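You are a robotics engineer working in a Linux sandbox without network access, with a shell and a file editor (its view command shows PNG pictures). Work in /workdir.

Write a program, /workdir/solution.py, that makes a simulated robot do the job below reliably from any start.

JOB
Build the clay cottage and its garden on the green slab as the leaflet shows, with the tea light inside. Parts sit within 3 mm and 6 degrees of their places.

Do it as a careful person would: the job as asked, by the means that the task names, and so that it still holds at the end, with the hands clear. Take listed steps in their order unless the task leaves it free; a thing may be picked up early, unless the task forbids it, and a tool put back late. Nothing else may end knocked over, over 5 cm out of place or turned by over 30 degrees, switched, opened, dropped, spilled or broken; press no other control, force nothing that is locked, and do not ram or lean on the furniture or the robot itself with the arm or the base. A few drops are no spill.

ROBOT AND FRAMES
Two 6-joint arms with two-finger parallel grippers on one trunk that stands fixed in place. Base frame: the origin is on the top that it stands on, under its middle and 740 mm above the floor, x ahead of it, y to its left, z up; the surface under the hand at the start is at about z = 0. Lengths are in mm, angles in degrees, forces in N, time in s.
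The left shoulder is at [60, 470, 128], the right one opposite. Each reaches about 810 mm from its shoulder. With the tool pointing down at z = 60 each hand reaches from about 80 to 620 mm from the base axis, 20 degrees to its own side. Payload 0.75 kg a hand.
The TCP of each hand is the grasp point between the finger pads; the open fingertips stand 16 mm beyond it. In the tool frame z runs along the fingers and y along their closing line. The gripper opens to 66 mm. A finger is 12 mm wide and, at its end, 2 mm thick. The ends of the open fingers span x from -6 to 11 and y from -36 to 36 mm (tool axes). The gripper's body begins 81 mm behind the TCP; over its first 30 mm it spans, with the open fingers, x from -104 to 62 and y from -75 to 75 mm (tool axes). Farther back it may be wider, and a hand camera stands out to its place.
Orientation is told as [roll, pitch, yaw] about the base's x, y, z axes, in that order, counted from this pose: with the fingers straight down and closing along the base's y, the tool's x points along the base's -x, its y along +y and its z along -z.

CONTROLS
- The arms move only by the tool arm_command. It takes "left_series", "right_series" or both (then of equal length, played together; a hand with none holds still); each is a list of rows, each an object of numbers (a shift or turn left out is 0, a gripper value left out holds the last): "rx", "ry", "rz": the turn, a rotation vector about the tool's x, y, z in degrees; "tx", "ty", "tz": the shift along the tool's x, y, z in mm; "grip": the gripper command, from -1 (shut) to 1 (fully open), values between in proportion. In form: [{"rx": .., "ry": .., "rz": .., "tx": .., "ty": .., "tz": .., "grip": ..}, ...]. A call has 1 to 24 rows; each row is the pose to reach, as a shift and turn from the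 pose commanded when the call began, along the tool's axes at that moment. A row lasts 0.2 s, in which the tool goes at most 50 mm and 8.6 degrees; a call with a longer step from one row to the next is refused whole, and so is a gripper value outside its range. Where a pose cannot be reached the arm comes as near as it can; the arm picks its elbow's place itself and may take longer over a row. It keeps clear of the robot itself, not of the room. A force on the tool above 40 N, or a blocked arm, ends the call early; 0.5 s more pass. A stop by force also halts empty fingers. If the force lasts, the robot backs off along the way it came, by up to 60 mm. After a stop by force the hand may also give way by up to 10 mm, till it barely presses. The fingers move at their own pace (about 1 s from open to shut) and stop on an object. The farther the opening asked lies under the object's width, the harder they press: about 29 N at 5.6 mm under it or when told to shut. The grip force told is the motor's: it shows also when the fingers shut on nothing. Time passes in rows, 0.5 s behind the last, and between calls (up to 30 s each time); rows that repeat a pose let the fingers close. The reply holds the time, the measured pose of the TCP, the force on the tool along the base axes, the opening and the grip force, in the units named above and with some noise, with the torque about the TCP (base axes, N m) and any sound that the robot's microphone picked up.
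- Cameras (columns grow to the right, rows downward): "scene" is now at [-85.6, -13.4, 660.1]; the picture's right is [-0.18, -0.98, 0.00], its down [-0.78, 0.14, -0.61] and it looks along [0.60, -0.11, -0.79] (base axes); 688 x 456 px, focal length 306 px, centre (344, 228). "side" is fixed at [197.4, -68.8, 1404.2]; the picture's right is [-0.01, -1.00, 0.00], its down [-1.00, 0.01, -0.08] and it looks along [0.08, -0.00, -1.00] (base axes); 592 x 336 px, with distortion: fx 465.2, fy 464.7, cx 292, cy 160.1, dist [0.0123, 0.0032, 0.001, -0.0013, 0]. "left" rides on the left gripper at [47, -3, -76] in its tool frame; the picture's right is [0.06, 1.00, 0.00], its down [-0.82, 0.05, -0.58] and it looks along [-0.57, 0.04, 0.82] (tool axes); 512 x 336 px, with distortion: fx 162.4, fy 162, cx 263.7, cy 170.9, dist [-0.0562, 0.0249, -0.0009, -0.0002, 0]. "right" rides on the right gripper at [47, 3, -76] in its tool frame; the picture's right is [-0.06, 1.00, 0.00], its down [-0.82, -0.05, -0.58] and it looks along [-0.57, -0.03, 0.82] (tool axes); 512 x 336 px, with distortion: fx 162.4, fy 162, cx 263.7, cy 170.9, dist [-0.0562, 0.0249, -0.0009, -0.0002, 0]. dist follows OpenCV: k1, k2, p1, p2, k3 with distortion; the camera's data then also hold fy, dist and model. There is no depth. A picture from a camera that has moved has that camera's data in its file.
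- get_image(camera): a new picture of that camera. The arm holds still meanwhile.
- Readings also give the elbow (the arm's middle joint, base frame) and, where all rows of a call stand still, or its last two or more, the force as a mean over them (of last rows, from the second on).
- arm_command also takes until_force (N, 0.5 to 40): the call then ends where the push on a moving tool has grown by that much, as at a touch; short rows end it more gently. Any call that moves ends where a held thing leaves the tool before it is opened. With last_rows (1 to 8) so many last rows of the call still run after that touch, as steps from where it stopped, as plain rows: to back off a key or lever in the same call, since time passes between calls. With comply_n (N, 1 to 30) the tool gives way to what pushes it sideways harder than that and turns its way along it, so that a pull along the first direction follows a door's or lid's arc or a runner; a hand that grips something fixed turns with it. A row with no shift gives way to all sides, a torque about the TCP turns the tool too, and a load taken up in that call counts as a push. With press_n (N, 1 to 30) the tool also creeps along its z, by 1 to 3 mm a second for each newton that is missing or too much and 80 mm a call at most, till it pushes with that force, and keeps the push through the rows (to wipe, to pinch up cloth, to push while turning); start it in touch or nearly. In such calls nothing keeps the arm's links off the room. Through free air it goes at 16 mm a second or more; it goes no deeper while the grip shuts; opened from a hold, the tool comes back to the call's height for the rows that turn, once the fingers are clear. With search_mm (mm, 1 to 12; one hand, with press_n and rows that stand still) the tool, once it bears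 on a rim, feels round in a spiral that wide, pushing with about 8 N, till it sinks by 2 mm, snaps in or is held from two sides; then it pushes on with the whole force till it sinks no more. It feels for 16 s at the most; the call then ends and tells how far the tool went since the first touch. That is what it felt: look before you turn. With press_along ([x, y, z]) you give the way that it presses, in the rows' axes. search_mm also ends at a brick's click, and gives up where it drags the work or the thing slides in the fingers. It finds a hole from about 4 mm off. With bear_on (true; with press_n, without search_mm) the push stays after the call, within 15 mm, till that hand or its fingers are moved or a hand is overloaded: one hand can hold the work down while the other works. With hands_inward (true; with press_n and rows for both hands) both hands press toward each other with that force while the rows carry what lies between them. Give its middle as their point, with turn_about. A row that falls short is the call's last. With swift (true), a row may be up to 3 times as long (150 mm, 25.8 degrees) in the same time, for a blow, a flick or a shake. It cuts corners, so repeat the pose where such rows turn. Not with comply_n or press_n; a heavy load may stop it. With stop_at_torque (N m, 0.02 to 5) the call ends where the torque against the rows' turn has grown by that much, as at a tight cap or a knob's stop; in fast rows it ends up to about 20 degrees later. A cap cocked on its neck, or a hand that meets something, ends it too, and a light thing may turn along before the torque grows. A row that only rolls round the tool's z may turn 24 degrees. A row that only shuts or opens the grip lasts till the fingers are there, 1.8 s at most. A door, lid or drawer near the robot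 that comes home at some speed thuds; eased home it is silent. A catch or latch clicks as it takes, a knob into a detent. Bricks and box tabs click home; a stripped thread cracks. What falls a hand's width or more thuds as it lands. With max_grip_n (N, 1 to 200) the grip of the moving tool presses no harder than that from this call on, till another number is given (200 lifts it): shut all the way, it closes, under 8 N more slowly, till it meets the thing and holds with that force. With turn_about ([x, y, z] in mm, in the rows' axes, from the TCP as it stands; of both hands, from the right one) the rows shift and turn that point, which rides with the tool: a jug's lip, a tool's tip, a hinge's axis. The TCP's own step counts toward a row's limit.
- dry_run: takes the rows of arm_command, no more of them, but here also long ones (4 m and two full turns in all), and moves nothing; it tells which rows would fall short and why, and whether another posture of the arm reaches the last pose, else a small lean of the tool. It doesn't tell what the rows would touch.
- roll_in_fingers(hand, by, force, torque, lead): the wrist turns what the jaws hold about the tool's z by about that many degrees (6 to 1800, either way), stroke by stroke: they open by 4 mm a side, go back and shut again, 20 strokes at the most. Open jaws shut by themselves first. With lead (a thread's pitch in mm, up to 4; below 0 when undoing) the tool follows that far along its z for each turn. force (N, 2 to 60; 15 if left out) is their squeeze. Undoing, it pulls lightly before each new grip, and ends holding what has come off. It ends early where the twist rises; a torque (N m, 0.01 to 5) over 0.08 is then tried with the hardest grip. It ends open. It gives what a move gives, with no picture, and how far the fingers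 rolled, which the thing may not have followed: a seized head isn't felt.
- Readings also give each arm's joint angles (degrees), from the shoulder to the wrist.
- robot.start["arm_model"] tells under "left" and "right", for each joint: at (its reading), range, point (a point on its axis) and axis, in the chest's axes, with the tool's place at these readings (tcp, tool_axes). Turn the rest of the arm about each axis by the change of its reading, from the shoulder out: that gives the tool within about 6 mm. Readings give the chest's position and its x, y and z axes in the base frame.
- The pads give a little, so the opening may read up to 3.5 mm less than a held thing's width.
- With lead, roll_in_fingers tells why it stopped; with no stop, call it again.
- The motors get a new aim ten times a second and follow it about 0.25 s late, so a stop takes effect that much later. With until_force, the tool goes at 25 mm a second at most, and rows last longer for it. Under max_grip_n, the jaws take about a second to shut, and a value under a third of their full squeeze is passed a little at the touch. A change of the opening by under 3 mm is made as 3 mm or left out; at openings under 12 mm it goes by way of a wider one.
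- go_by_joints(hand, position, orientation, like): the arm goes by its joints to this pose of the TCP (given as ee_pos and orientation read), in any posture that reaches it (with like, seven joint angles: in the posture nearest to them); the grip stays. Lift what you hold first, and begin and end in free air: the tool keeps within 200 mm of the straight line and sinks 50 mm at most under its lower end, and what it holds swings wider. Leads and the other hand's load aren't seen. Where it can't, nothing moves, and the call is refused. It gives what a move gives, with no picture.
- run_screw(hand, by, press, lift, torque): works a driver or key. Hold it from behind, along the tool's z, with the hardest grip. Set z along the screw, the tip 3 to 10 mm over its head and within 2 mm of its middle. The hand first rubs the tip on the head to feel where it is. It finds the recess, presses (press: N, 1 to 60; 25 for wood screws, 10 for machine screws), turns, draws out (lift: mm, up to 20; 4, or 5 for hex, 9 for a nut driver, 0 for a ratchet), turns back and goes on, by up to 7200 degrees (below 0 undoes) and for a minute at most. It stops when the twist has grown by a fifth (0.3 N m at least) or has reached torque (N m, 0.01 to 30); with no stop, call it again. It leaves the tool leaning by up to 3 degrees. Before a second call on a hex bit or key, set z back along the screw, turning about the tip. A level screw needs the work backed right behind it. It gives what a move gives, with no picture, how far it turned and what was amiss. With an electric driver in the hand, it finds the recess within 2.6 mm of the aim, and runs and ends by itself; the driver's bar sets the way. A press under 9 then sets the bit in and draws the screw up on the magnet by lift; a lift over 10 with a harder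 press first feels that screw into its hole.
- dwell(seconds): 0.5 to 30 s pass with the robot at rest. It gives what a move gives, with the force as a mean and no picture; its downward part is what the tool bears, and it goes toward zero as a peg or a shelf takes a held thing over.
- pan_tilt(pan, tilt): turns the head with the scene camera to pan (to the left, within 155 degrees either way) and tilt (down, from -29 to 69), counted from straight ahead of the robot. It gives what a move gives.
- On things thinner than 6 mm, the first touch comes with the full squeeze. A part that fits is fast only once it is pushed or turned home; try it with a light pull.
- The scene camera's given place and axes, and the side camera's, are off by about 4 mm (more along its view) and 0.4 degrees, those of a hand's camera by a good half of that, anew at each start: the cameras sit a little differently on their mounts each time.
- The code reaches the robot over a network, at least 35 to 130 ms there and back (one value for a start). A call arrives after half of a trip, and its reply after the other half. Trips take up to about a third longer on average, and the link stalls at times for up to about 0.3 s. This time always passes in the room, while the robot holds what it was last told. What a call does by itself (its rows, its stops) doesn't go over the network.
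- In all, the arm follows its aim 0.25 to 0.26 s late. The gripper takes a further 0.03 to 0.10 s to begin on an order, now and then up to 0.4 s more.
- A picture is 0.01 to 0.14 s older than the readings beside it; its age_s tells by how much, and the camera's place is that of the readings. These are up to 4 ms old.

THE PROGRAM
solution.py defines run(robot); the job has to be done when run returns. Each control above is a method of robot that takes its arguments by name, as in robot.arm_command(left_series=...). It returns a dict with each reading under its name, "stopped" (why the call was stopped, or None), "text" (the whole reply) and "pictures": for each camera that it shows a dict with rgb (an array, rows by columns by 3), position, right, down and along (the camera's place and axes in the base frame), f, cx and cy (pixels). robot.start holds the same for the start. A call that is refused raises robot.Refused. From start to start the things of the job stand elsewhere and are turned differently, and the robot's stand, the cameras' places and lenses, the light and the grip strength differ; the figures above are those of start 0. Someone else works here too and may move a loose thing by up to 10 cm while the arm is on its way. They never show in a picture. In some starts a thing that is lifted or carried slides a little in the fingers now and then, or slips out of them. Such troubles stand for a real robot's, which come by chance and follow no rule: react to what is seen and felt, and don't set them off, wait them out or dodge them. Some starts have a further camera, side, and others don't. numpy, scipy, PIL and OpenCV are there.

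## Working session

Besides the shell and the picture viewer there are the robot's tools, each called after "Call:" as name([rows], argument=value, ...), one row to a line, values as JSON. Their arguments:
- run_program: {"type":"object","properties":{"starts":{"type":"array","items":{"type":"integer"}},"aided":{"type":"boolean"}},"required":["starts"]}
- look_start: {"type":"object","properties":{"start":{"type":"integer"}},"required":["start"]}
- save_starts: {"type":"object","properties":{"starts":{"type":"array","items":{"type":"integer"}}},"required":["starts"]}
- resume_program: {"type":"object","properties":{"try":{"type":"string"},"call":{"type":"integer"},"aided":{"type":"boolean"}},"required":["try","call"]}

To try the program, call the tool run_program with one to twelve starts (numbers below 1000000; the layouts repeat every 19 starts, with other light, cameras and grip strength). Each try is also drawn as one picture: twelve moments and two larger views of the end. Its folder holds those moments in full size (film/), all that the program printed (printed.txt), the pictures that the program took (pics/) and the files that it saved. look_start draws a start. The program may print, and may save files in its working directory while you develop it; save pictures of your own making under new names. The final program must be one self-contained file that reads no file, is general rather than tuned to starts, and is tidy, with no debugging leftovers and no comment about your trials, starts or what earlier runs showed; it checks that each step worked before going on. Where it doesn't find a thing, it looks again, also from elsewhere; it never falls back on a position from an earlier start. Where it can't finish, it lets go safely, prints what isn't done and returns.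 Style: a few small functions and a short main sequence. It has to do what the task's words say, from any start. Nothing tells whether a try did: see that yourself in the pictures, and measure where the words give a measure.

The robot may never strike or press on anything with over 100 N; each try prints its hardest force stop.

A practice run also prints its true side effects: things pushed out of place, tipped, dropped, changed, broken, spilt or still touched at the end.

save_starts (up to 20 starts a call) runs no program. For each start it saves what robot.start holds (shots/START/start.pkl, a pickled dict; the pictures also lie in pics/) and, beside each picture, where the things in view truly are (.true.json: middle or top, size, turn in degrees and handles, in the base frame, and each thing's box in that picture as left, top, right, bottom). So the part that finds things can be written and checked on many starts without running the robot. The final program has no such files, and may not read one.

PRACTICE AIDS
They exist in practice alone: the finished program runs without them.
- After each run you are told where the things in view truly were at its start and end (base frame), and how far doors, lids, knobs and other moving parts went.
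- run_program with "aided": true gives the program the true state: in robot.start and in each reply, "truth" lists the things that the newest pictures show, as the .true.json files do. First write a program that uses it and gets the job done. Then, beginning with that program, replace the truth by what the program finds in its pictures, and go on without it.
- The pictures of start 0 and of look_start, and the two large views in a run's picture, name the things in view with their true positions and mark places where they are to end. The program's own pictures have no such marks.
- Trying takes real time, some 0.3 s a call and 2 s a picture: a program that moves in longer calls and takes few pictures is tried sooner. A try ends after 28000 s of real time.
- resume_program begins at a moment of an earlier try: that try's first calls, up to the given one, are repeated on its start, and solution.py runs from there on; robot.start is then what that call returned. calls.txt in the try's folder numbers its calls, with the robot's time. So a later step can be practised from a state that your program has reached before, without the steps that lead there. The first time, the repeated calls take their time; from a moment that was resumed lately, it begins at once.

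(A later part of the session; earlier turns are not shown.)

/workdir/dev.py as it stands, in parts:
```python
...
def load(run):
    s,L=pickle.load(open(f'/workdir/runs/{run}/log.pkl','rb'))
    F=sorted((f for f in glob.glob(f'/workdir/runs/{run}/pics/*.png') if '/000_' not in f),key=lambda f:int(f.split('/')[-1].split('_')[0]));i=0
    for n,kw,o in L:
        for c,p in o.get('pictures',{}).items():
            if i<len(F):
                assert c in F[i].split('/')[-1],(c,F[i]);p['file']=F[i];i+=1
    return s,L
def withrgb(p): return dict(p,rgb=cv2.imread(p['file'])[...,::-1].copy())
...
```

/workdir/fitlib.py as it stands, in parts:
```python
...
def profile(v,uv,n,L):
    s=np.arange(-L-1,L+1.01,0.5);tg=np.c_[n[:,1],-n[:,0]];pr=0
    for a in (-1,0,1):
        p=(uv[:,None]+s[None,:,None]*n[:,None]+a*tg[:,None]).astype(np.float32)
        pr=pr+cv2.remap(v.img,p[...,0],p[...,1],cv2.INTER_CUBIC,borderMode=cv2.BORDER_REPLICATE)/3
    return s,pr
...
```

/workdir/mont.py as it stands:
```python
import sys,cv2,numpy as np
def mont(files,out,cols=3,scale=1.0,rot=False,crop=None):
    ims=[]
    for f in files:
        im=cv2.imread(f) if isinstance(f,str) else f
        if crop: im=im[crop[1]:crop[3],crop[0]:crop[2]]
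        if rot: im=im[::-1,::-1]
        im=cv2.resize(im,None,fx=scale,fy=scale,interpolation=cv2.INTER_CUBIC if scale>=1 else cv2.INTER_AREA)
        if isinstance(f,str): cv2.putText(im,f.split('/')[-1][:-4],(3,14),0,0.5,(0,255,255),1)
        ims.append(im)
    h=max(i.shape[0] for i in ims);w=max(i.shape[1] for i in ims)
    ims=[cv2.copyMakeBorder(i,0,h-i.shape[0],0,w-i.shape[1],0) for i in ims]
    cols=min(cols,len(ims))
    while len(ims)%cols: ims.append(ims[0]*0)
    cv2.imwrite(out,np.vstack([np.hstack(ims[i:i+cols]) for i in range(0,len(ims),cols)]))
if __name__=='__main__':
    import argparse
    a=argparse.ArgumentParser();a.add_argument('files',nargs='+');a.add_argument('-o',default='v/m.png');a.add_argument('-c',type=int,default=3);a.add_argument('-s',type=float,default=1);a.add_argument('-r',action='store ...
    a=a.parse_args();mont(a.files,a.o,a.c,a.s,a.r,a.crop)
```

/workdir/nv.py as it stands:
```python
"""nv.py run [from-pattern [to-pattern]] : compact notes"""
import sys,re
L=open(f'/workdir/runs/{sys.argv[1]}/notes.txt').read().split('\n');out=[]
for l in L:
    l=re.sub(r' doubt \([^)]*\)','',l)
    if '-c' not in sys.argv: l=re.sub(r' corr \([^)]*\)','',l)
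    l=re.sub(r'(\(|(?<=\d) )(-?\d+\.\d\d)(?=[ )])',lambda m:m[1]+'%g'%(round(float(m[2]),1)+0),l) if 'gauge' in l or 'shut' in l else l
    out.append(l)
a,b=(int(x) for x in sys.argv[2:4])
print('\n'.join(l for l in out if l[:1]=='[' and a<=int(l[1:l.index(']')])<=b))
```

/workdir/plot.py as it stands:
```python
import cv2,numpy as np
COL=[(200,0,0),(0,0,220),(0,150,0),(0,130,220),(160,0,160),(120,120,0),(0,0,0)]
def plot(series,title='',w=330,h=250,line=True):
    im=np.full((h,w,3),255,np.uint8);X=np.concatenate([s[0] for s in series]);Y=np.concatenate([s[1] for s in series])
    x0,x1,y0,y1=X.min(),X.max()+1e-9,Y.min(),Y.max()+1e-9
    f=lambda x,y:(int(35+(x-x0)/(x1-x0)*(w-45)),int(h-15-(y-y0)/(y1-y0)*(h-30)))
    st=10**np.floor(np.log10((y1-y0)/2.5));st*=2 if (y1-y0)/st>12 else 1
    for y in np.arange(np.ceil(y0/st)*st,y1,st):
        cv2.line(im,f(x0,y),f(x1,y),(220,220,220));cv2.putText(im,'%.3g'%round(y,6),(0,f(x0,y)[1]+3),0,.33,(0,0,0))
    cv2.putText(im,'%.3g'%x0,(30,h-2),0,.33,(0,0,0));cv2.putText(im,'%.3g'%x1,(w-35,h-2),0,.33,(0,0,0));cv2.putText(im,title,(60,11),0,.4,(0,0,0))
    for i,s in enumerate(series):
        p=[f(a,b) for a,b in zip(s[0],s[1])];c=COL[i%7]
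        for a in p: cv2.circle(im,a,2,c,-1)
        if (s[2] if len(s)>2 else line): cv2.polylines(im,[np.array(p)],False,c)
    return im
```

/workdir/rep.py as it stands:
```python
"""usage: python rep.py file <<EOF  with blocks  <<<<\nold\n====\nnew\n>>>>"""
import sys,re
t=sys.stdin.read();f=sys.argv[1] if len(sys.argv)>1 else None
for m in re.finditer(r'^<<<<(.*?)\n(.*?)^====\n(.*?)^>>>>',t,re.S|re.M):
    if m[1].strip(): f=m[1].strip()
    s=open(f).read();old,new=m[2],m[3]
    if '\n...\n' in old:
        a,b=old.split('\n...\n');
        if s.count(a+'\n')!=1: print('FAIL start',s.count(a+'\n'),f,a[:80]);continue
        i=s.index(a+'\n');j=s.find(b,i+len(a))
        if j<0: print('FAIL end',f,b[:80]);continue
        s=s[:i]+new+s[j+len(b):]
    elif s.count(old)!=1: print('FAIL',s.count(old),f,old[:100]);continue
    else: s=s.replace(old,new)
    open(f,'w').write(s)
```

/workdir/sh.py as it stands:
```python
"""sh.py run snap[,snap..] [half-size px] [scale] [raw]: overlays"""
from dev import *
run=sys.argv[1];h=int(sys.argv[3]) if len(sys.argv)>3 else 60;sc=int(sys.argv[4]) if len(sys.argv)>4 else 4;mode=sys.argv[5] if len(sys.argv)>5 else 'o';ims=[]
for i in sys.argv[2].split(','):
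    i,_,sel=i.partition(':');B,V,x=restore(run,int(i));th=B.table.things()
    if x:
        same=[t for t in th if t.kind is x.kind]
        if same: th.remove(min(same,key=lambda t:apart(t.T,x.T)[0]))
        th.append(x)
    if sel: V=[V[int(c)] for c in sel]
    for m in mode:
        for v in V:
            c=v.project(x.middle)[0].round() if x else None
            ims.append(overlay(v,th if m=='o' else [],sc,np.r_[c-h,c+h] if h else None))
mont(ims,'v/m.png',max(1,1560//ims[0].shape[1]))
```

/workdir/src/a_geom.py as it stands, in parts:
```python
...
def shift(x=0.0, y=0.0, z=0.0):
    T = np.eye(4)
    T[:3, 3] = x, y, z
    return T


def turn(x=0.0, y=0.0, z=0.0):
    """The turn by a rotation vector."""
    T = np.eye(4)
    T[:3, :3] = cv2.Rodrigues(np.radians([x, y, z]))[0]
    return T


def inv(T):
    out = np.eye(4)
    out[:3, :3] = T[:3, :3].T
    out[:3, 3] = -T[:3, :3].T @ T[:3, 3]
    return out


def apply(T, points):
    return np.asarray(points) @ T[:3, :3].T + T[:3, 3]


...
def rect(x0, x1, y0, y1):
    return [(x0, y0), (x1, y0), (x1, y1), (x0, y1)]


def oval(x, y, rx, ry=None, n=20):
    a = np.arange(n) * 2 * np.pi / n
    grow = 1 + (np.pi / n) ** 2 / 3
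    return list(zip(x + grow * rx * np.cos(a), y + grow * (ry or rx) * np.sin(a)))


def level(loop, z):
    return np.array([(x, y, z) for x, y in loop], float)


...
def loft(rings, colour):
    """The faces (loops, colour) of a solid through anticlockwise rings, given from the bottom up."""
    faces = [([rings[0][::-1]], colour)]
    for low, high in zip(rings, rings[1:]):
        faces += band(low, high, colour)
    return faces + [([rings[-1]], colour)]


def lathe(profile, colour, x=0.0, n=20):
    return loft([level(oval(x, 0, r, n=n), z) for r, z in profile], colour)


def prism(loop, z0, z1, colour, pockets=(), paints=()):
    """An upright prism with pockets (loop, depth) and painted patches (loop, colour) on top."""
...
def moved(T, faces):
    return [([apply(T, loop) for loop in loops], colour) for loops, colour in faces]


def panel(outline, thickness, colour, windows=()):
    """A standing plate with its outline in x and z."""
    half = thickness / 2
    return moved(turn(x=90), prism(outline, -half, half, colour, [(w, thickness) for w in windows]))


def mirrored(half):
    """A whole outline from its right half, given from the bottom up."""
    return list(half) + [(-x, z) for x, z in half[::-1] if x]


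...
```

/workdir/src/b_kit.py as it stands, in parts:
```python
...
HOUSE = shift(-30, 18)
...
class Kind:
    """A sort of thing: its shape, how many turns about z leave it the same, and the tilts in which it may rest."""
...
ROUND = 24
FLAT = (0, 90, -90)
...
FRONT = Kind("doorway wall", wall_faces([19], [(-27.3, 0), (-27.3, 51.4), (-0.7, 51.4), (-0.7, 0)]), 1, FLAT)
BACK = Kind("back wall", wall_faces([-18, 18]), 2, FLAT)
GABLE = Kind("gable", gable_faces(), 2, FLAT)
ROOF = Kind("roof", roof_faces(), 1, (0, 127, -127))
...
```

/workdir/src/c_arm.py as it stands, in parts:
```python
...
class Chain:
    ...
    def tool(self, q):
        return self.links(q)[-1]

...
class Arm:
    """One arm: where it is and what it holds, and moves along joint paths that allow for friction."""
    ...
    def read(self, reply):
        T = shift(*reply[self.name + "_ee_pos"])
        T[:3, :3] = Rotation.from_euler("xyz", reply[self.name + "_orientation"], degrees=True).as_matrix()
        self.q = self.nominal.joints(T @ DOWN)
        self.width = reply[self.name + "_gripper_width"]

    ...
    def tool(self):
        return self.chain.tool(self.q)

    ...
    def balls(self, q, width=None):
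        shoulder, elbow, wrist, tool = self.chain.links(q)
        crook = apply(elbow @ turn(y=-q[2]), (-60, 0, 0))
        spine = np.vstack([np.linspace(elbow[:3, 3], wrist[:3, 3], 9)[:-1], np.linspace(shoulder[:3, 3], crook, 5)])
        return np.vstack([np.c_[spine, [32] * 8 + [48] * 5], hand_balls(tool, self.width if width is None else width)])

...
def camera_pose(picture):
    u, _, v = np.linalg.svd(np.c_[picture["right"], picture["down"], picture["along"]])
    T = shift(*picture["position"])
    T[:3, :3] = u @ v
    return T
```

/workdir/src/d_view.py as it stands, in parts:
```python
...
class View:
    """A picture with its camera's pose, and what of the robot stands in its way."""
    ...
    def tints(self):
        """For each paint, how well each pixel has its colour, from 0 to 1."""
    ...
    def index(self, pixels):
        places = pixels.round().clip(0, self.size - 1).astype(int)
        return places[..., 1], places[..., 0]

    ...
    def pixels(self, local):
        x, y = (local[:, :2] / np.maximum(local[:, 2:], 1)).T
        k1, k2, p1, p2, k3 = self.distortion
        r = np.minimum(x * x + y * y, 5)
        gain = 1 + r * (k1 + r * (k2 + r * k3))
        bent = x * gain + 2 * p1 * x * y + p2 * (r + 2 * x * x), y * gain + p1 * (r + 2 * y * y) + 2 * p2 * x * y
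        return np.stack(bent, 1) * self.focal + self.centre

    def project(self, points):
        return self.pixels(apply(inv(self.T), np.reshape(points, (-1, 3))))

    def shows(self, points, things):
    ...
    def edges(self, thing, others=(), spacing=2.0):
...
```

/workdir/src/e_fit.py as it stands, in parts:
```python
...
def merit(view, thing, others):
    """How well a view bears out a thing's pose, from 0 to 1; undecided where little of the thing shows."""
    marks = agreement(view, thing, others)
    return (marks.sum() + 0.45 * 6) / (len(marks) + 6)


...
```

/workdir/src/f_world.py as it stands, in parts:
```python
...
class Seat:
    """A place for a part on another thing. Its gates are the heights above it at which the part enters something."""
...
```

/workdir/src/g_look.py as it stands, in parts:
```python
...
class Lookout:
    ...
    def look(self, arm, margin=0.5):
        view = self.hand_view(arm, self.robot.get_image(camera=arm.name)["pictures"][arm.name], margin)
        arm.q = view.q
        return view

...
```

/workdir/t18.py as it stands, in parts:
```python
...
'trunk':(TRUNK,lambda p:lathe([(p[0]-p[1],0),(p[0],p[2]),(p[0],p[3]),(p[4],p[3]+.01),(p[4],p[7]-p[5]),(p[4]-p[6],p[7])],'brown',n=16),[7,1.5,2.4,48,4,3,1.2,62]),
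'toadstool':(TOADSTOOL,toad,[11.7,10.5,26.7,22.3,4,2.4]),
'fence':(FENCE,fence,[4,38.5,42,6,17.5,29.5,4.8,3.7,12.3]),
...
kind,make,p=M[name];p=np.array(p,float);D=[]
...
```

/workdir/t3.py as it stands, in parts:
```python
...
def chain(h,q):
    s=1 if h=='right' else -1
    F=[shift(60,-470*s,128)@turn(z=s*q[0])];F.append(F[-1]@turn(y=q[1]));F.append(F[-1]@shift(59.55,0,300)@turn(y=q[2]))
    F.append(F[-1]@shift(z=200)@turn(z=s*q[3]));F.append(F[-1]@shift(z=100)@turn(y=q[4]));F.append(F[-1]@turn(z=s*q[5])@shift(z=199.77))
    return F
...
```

View /workdir/v/m.png

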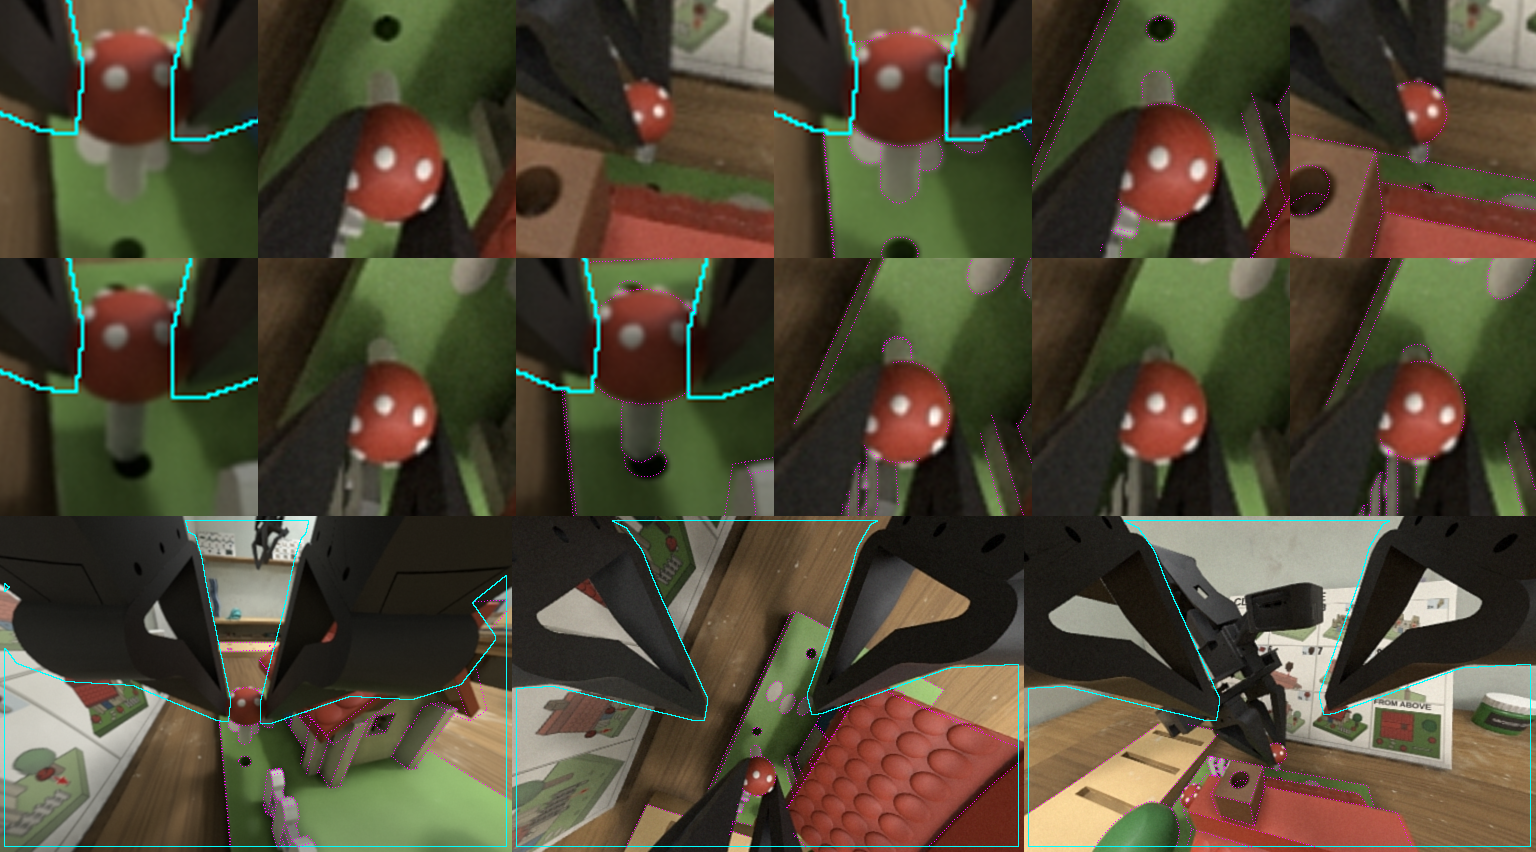

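```bash
cd /workdir && python - <<'E'
from dev import *
s,L=load('013_start6');a=Arm(type('R',(),dict(start=s)),'right')
for i in range(1060,1070):
    n,kw,o=L[i]
    if 'right_ee_pos' in o:
        a.read(o);b=a.balls(a.q);d=cdist(b[13:,:3],b[:13,:3])-b[13:,3:]-b[:13,3]
        print(i,n,a.q.round(1),a.tool[:3,3].round(),'upper',d[:,8:].min().round(1),np.unravel_index(d[:,8:].argmin(),d[:,8:].shape),'fore',d[0,:8].min().round(1),d[2,:8].min().round(1),d[7:27,:8].min().round(1),o['text'][-70:])
E
grep -h "TEXT" runs/*/notes.txt | sed 's/[0-9.]\+/N/g' | sort | uniq -c | sort -rn | head
```

```text
1061 arm_command [ 23.4   3.5 127.5  -1.4  80.9   3.9] [ 244. -396.   57.] upper 139.3 (np.int64(2), np.int64(1)) fore 86.0 80.6 71.1 
1062 dwell [ 23.4   3.5 127.5  -1.4  80.9   4. ] [ 244. -396.   57.] upper 139.2 (np.int64(2), np.int64(1)) fore 86.0 80.6 71.2 
1064 arm_command [ 65.1 -11.6 143.4 -25.1  80.   93.8] [ 190. -388.   78.] upper 59.4 (np.int64(118), np.int64(0)) fore 62.9 96.6 68.5  the arm would meet the robot's body; short by 3.0 mm and 7.0 degrees)
1065 arm_command [ 65.2 -11.7 143.5 -25.2  80.   93.9] [ 190. -388.   78.] upper 59.3 (np.int64(118), np.int64(0)) fore 62.9 96.6 68.5  the arm would meet the robot's body; short by 2.0 mm and 7.0 degrees)
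1066 arm_command [ 34.9  -7.8 135.5  -3.5  91.4   2.4] [ 173. -406.   95.] upper 74.0 (np.int64(32), np.int64(0)) fore 82.4 73.8 64.7  the arm would meet the robot's body; short by 2.0 mm and 3.0 degrees)
1067 arm_command [ 35.   -7.9 135.6  -3.5  91.4   2.2] [ 173. -406.   95.] upper 73.8 (np.int64(32), np.int64(0)) fore 82.4 73.8 64.7  the arm would meet the robot's body; short by 3.0 mm and 7.0 degrees)
1068 arm_command [  4.9 -19.8 105.8   0.2  85.   -0.2] [ 344. -445.  254.] upper 217.5 (np.int64(2), np.int64(1)) fore 84.7 77.9 68.8 
1069 go_by_joints [  4.8 -19.8 105.8   0.1  85.   -0.3] [ 344. -445.  254.] upper 217.9 (np.int64(2), np.int64(1)) fore 84.7 77.9 68.8 
      7 [N] TEXT None | left hand would fall short: row N (row N: the arm is stretched; short by N mm and N degrees; no clear posture reaches the last pose from here)
      7 [N] TEXT None | every row is in reach
      4 [N] TEXT stopped in row N (left hand): the arm was blocked (upper arm on something outside); the commanded pose is now the measured one | the left upper arm leant on something, up to N N
      4 [N] TEXT None | right hand out of reach, approached as far as the arm can: row N (row N: the arm would meet the robot's body; short by N mm and N degrees)
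```

```bash
cd /workdir && cp -r src src_013 && python rep.py <<'E'
<<<< src/a_geom.py
from scipy.spatial.distance import cdist
====
from scipy.spatial import ConvexHull
from scipy.spatial.distance import cdist
>>>>
<<<<
        self.hull = (a @ self.FACETS.T).max(0)
====
        self.facets = np.unique(np.vstack([self.FACETS, ConvexHull(a).equations[:, :3]]).round(3), axis=0)
        self.hull = (a @ self.facets.T).max(0)
>>>>
<<<<
        return np.min((points[near] @ self.FACETS.T - self.hull).max(1) - radii[near], initial=far)
====
        return np.min((points[near] @ self.facets.T - self.hull).max(1) - radii[near], initial=far)
>>>>
<<<< src/b_kit.py
    pockets = [(rect(-87.4, 27.4, y - 4.4, y + 4.4), 10) for y in (-14, 50)]
====
    pockets = [(rect(-87.4, 27.4, y - 4.4, y + 4.4), 11) for y in (-14, 50)]
>>>>
<<<<
    slopes = panel(mirrored([(0, 40), (48, 0), (54, 7.7), (11, 44)]), 112.5, "red")
    ridge = prism(rect(-56.2, 56.2, -11, 11), 43.9, 64, "red", [(rect(19.5, 32.5, -6.5, 6.5), 13)])
    return moved(turn(z=90), slopes) + ridge
====
    slopes = panel(mirrored([(0, 39.3), (48.5, 0), (54.2, 7.5), (11, 44.3)]), 113.1, "red")
    ridge = prism(rect(-56.5, 56.5, -11, 11), 44.2, 64, "red", [(rect(19.5, 32.5, -6.5, 6.5), 12)])
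    return moved(turn(z=90), slopes) + ridge


def chimney_faces():
    peg = loft([level(rect(-w, w, -w, w), z) for w, z in ((4.6, 0), (6, 2.2), (6, 13))], "brown")
    return peg + prism(rect(-10, 10, -10, 10), 12.3, 32, "brown", [(oval(0, 0, 4.5, n=12), 8)])
>>>>
<<<<
    picket = panel(mirrored([(4, 12.3), (4, 38.5), (1, 42)]), 6, "white")
...
        faces += lathe([(2.25, 0), (4, 2.4), (4, 12.4)], "white", x, 12)
====
    picket = panel(mirrored([(4, 12.3), (4, 38.5), (1, 41.6)]), 6, "white")
    faces = [face for x in range(-28, 29, 14) for face in moved(shift(x), picket)]
    for x, z in ((-28, 17.3), (28, 29.3)):
        faces += panel(rect(-27, 27, z, z + 5), 3.7, "white")
        faces += lathe([(2.5, 0), (3.9, 2.2), (3.9, 12.4)], "white", x, 12)
>>>>
<<<<
DOOR = Kind("door", panel(mirrored([(12, 0), (12, 50), (9, 54.5)]), 8, "blue"), 2, FLAT)
...
             + lathe([(2.7, 17.5), (4.3, 23.6), (1, 34)], "flame", n=10), ROUND, (0, 24, 90, 139))
====
DOOR = Kind("door", panel(mirrored([(12, 0), (12, 48), (9.2, 54)]), 8, "blue"), 2, FLAT)
LIGHT = Kind("tea light", lathe([(19, 0), (19, 16.4), (17.3, 18)], "white", n=28)
             + lathe([(2.5, 17.5), (3.9, 22.3), (0.7, 34.2)], "flame", n=10), ROUND, (0, 24, 90, 139))
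>>>>
<<<<
CHIMNEY = Kind("chimney", prism(rect(-6, 6, -6, 6), 0, 13.5, "brown")
...
             ROUND, (0,))
====
CHIMNEY = Kind("chimney", chimney_faces(), 4, (0, 90, 180))
TRUNK = Kind("trunk", lathe([(5.6, 0), (6.9, 2.3), (6.9, 48), (3.9, 48.01), (3.9, 60), (2.6, 62.2)], "brown", n=16),
             ROUND, (0, 90))
CROWN = Kind("crown", lathe([(14.7, 0), (21.6, 7), (23.4, 15), (22.4, 27), (18.1, 35.2), (9, 42.2)], "leaf", n=24), ROUND)
>>>>
<<<<
TOADSTOOL = Kind("toadstool", lathe([(10.4, 22.3), (12, 26.9), (10.6, 32.9), (7.1, 36.2), (3, 37)], "red")
                 + lathe([(2.25, 0), (4, 2.4), (4, 23)], "white", n=12), ROUND, (0, 71, 100, 135, 180))
====
TOADSTOOL = Kind("toadstool", lathe([(10.4, 22.2), (11.8, 26.9), (10.4, 32.7), (7.1, 36.2), (3, 37.3)], "red")
                 + lathe([(2.5, 0), (3.9, 2.2), (3.9, 23)], "white", n=12), ROUND, (0, 71, 100, 135, 180))
>>>>
<<<< src/f_world.py
            [Seat(DOOR, slab, shift(-44, -14, -14), 14, 4), Seat(LIGHT, slab, HOUSE @ shift(z=-6), 6)],
...
            [Seat(CHIMNEY, roof, shift(26, 0, 51), 13)],
====
            [Seat(DOOR, slab, shift(-44, -14, -16), 16, 5), Seat(LIGHT, slab, HOUSE @ shift(z=-6), 6)],
            [Seat(FRONT, slab, HOUSE @ shift(0, -32, -11), 49, 11), Seat(BACK, slab, HOUSE @ shift(0, 32, -11), 11)],
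            [Seat(GABLE, slab, HOUSE @ shift(x) @ turn(z=90), 51, 20) for x in (-43, 43)],
            [Seat(ROOF, slab, HOUSE @ shift(z=42), 40)],
            [Seat(CHIMNEY, roof, shift(26, 0, 52), 12)],
>>>>
E
python - <<'E'
s=open('/workdir/t18.py').read()
s=s.replace("'toadstool':(TOADSTOOL,toad,[11.7,10.5,26.7,22.3,4,2.4]),","'toadstool':(TOADSTOOL,lambda p:lathe([(p[0],p[1]),(p[2],p[3]),(p[4],p[5]),(p[6],p[7])],'red')+lathe([(p[8],0),(p[9],p[10]),(p[9],23)],'white',n=12),[10.4,22.2,11.8,26.9,10.4,32.7,6,37,2.5,3.9,2.2]),")
open('/workdir/t18.py','w').write(s)
E
python nv.py 013_start7 278 572 | cut -c1-150 | grep -v "refresh\|locate\|recheck\|at grasp"
```

```text
[278] ==== FILL doorway wall
[284] route left 15 (9 0 51) seat
[296] shut 7.40 (1.1 0.4 -0.2 -0.1 -0.1 -0.3)
[310] gauge slip (0.2 -1.2 2.2 0.8 -1 0.4) merit 0.53 off (1.1 -1.7 67.5 -0.6 -1.3 -0.6) #39
[317] over gate 51 (-0.6 -0.2 54.3)
[319] gauge slip (-0.5 0.2 -0.9 0.1 -0.4 -0.1) merit 0.53 off (-0.3 0.8 55.1 -0.2 -0.4 0.1) #40
[320] peck (0 0.2 45.1)
[322] gauge slip (-0.3 0.1 0.6 -0.2 -0.8 0) merit 0.51 off (0.5 0.9 44.3 0.4 -0.7 0) #41
[325] over gate 10 (-0.5 -0.3 14.5)
[327] gauge slip (1.7 1.1 2.4 -1 1.4 0) merit 0.73 off (-1.4 1 11.4 1.1 1.5 0.3) #42
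[328] peck (0.4 -0.1 4.5)
[330] gauge slip (0 -0.7 0 0.6 0 -0.1) merit 0.76 off (0.3 -0.3 4.1 -0.7 0.2 -0.3) #43
[331] down (0.2 -0.2 -1.1)
[333] gauge slip (0 -0.1 -0.3 0.1 0.3 0) merit 0.75 off (0.2 0.1 -0.9 0.1 0.1 0.3) #44
[337] inspect 0.73 (0.27 0.48 -0.66 0.8 0.11 0.13) #45
[344] ==== FILL gable
[351] route left 30 (0 0 66) seat
[359] shut 7.00 (-0.2 0.1 0.7 0.1 0 0.5)
[369] gauge slip (0.9 -0.1 0.3 -0.1 0.4 0.2) merit 0.67 off (-0.8 0.5 65.6 0.2 0.8 0) #49
[376] over gate 52 (0.1 -0.1 59.1)
[378] gauge slip (0.2 0.4 -0.6 -0.3 0.3 0) merit 0.66 off (0.3 0.2 59 -0.1 0.2 0.2) #50
[379] peck (0.6 1.2 45.1)
[381] gauge slip (-0.4 -0.3 0 0.3 -0.3 0) merit 0.65 off (1.6 1 44.9 -0.1 -0.4 0.2) #51
[384] over gate 21 (-0.6 0.2 25.5)
[386] gauge slip (0 0 -0.1 0 0 0.1) merit 0.64 off (-0.2 0.1 24.8 0 0 -0.1) #52
[387] peck (-1.3 -0.4 16.8)
[389] gauge slip (0.1 -0.2 0 0.2 0.1 -0.1) merit 0.62 off (-0.5 -0.6 16.4 -0.2 0.3 -0.3) #53
[390] down (-0.8 -0.56 0.12)
[392] gauge slip (-1.1 -0.2 -0.6 0.2 -1 0) merit 0.60 off (0.3 -1.3 0.9 -0.2 -0.9 0) #54
[396] inspect 0.63 (-0.28 -0.78 -0.24 0.21 0 0.22) #55
[403] ==== FILL gable
[410] route left 15 (0 0 66) seat
[419] shut 7.00 (0.1 -0.5 1.3 -0.1 0.4 -0.1)
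[432] gauge slip (0.4 -0.1 1 -0.1 0.1 -0.1) merit 0.55 off (0.9 0.8 64.5 0.4 0.2 0.4) #59
[440] over gate 52 (-0.4 -0.9 56.1)
[442] gauge slip (0 0.5 -1.1 -0.3 0 -0.1) merit 0.72 off (-0.5 -0.3 56.5 0.2 0.1 0.3) #60
[443] peck (0.1 -0.4 47.9)
[445] gauge slip (0 -0.2 0.3 0.1 0 0.1) merit 0.75 off (0.2 -0.6 47.1 -0.1 -0.2 -0.5) #61
[448] over gate 21 (-0.2 1.3 24.7)
[450] gauge slip (0 -0.1 -0.3 0.1 -0.1 -0.1) merit 0.73 off (0.3 1.1 24.4 0 0.1 0.3) #62
[451] peck (0 0.2 16.4)
[453] gauge slip (-0.1 -0.1 0 0 -0.1 0) merit 0.72 off (0.5 -0.1 16.1 0 -0.2 0) #63
[454] down (0.81 -0.82 0.05)
[456] gauge slip (0.2 0.2 -0.3 -0.2 0.1 0) merit 0.66 off (0.9 -0.6 0.1 0.1 -0.1 -0.1) #64
[460] inspect 0.70 (1 -0.4 -0.2 0.2 -0.2 -0.1) #65
[467] ==== FILL roof
[474] route right 45 (0 0 53) seat
[484] shut 21.70 (0.1 -0.2 -0.3 0.2 0 0)
[494] gauge slip (-2.1 -0.6 1.7 0 -0.4 0.2) merit 0.46 off (-1.4 0.2 56.8 -0.1 0.3 0.2) #69
[499] over gate 40 (-0.6 -0.8 43)
[501] gauge slip (0.1 0.4 0.2 -0.1 0.1 -0.1) merit 0.47 off (0 -0.7 41.7 -0.1 -0.2 0.6) #70
[502] peck (0.4 -0.5 36.4)
[504] gauge slip (0.5 0 -0.8 -0.1 0.1 -0.1) merit 0.49 off (1.7 0.1 35.6 0 -0.4 0.5) #71
[505] down (0 1.2 3.7)
[507] gauge slip (0.5 0 -0.8 -0.1 0 0) merit 0.51 off (1.8 2 2.7 0.2 0.2 -0.3) #72
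[508] down (0.8 1.3 1.5)
[510] gauge slip (0 0.1 0.1 -0.1 0 -0.1) merit 0.50 off (1.4 2.2 0.2 0.2 0.2 -0.2) #73
[514] inspect 0.60 (1.6 0.4 -4 -0.2 0 -0.5) #74
[514] NOT IN SEAT
[520] ==== FILL chimney
[527] route right 30 (0 0 22) seat
[536] shut 19.40 (0.1 0.3 2.5 -0.2 -0.1 0)
[547] gauge slip (-0.6 -0.1 -0.3 -0.1 0 -0.2) merit 0.47 off (-4.7 -1.6 30.5 -0.2 0.7 0.5) #78
[551] over gate 13 (-0.2 0.2 16)
[553] gauge slip (0.7 0.1 -1.1 -0.5 0 0.2) merit 0.49 off (-2.1 0.1 15.3 0.6 0.1 0.3) #79
[554] peck (0 0.9 12.3)
[556] gauge slip (0.4 0.3 -0.4 -0.3 0.3 0.1) merit 0.55 off (-0.7 0.2 11.5 0.4 0.4 0.3) #80
[557] wiggle (0 0.6 10.2)
[559] gauge slip (-0.3 0 0.4 0.1 -0.1 0.4) merit 0.52 off (0.2 0.1 9.1 0.3 0 -0.5) #81
[560] down (0.9 0.6 2.6)
[562] gauge slip (0.3 -0.1 -0.5 0.5 0.2 0.1) merit 0.42 off (-0.4 0 1.8 -0.3 -0.1 -0.6) #82
[563] down (0.4 1.2 2.6)
[565] gauge slip (0 0 0.1 -0.2 0.1 -0.3) merit 0.44 off (-0.6 0.6 1.8 -0.1 -0.3 0.4) #83
[566] down (2.8 1.1 2.7)
[568] gauge slip (-0.1 0 0.2 0.3 0.2 0.4) merit 0.47 off (0.4 0.4 1.5 0 -0.7 -0.4) #84
[572] inspect 0.37 (3.1 -0.6 -0.8 -0.8 0.5 -1) #85
[572] NOT IN SEAT
```

```bash
cd /workdir && python rep.py <<'E'
<<<< src/d_view.py
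PAINTS = {"lawn": [(-0.6, -0.22), (-0.45, 0.05), (-1.8, 0.7)], "leaf": [(-0.9, -0.3), (-0.35, 0.08), (-1.8, -0.1)],
...
WOOD = np.array([0.2, -0.33])
====
PAINTS = {"lawn": [(-0.6, -0.22), (-0.45, 0.05), (-1.8, 0.7)], "leaf": [(-0.9, -0.3), (-0.4, 0.08), (-1.8, -0.1)],
          "blue": [(-1.2, -0.22), (0.3, 1.4), (-1.2, 0.7)], "red": [(0.22, 1.4), (-0.4, 0.35), (-1.6, 0.6)],
          "brown": [(0.04, 0.28), (-0.4, 0.14), (-1.7, -0.25)], "white": [(-0.32, -0.04), (0.08, 0.44), (-0.6, 2)],
          "cream": [(-0.3, -0.04), (0.04, 0.36), (-0.6, 2)], "pine": [(-0.22, 0.04), (-0.1, 0.14), (0.22, 2)],
          "flame": [(-0.2, 0.4), (-1.2, 0), (-0.4, 2)]}
# How far shade and the light thrown back by nearby things may widen those ranges.
SHADE = np.array([(-0.14, 0.07), (-0.26, 0.05), (-0.4, 0.3)])
WOOD = np.array([0.2, -0.33])
>>>>
<<<<
    def __init__(self, picture, T, balls=()):
...
        self.image, self.T, self.balls = picture["rgb"].astype(np.float32), T, np.reshape(balls, (-1, 4))
====
    def __init__(self, picture, T, balls=(), wood=None):
        self.image, self.T, self.balls = picture["rgb"].astype(np.float32), T, np.reshape(balls, (-1, 4))
>>>>
<<<<
    def __init__(self, picture, T, balls=()):
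====
    def __init__(self, picture, T, balls=(), wood=None):
>>>>
<<<<
        self.mask, self.q, self.doubt = self.frame, None, None
...
        return tints
====
        self.mask, self.wood, self.q, self.doubt = self.frame, wood, None, None
        self.tint = functools.cache(self.tint)

    @functools.cached_property
    def tones(self):
        soft = cv2.GaussianBlur(self.image, (0, 0), 0.7) + 8
        return np.log(np.dstack([soft[..., 0] / soft[..., 1], soft[..., 2] / soft[..., 1], soft.mean(2)]))

    def table_tone(self):
        """The tone that the table's wood has for this camera."""
        top = grid(range(0, 560, 10), range(-450, 450, 10), 0)
        top = top[apply(inv(self.T), top)[:, 2] > 50]
        tones = self.tones[self.index(self.project(top[self.shows(top, [])]))]
        wood = np.median(tones, 0)
        for _ in range(3):
            wood = np.median(tones[(abs(tones - wood) / (1, 1, 5)).max(1).argsort()[:len(tones) // 2]], 0)
        return wood

    def tint(self, paint, shaded=False):
        """How well each pixel has the paint's colour, from 0 to 1."""
        if " or " in paint:
            return np.max([self.tint(one, shaded) for one in paint.split(" or ")], 0)
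        low, high = np.float32(PAINTS[paint] + shaded * SHADE).T + self.wood
        inside = (0.5 + np.minimum(self.tones - low, high - self.tones) / np.float32([0.06, 0.06, 0.2])).clip(0, 1)
        tint = inside[..., 0] * inside[..., 1] * inside[..., 2] * (self.mask == 0)
        return np.maximum(0.8 * tint, self.tint(paint)) if shaded else tint
>>>>
<<<< src/f_world.py
def grid(xs, ys, zs):
    return np.stack(np.meshgrid(xs, ys, zs), -1).reshape(-1, 3).astype(float)


====
>>>>
<<<< src/a_geom.py
    return np.degrees(np.arctan2(v[1], v[0]))
====
    return np.degrees(np.arctan2(v[1], v[0]))


def grid(xs, ys, zs):
    return np.stack(np.meshgrid(xs, ys, zs), -1).reshape(-1, 3).astype(float)
>>>>
<<<< src/e_fit.py
    return offset, (merit[best] > 0) * np.minimum(here[best] / 16, 1)
====
    light = profile.mean(2).clip(0) + 5
    within, beyond = (light[best[0], (best[1] + k).clip(0, len(steps) - 1)] for k in (-3, 5))
    glare = 0.45 * (within - beyond) / (within + beyond)
    return offset - glare, (merit[best] > 0) * np.minimum(here[best] / 16, 1)
>>>>
<<<<
        inside, outside = (view.tints[paint][view.index(pixels[..., these, :] + off * edges.across[these])]
                           for off in (-1.5, 2.5))
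====
        inside, outside = (view.tint(paint, shaded)[view.index(pixels[..., these, :] + off * edges.across[these])]
                           for off, shaded in ((-1.5, view.q is not None), (2.5, False)))
>>>>
<<<<
        tint = view.tints[kind.paint].copy()
====
        tint = view.tint(kind.paint).copy()
>>>>
<<<< src/g_look.py
        self.scene_pose, self.close_ups = None, []
====
        self.scene_pose, self.close_ups = None, []
        self.woods = {name: View(picture, camera_pose(picture)).table_tone()
                      for name, picture in robot.start["pictures"].items()}
>>>>
<<<<
        view = View(picture, arm.chain.tool(q) @ arm.lens, arm.other.balls(arm.other.q))
====
        view = View(picture, arm.chain.tool(q) @ arm.lens, arm.other.balls(arm.other.q), self.woods[arm.name])
>>>>
<<<<
        view = View(picture, T, np.vstack([arm.balls(arm.q) for arm in self.arms]))
====
        view = View(picture, T, np.vstack([arm.balls(arm.q) for arm in self.arms]), self.woods["scene"])
>>>>
<<<< dev.py
        o=L[m[0]][2];v=View(withrgb(o['pictures'][m[1]]),T,balls);v.q=q;v.cam=m[1];v.truth=o.get('truth');v.meta=m
====
        o=L[m[0]][2];v=View(withrgb(o['pictures'][m[1]]),T,balls,B.lookout.woods[m[1]]);v.q=q;v.cam=m[1];v.truth=o.get('truth');v.meta=m
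>>>>
E
./par.sh t18.py toadstool trunk chimney light | grep -v start | awk '{a[$1]=$0} END{for(k in a) print a[k]}'; python sh.py 013_start7 40,42 130 2 o
```

```text
FAIL 0 src/d_view.py     def __init__(self, picture, T, balls=()):

light 0.807 [18.88  0.73 18.17  1.88  2.63  4.02 22.8   0.45 35.71]
chimney 0.782 [ 5.93  1.58  2.06 12.4   9.81  4.53 31.69]
trunk 0.742 [ 6.85  1.    4.08 47.71  3.87  2.25  1.49 62.16]
toadstool 0.777 [10.29 22.15 11.97 26.89 10.06 33.66  4.29 37.87  2.16  3.93  2.56]
```

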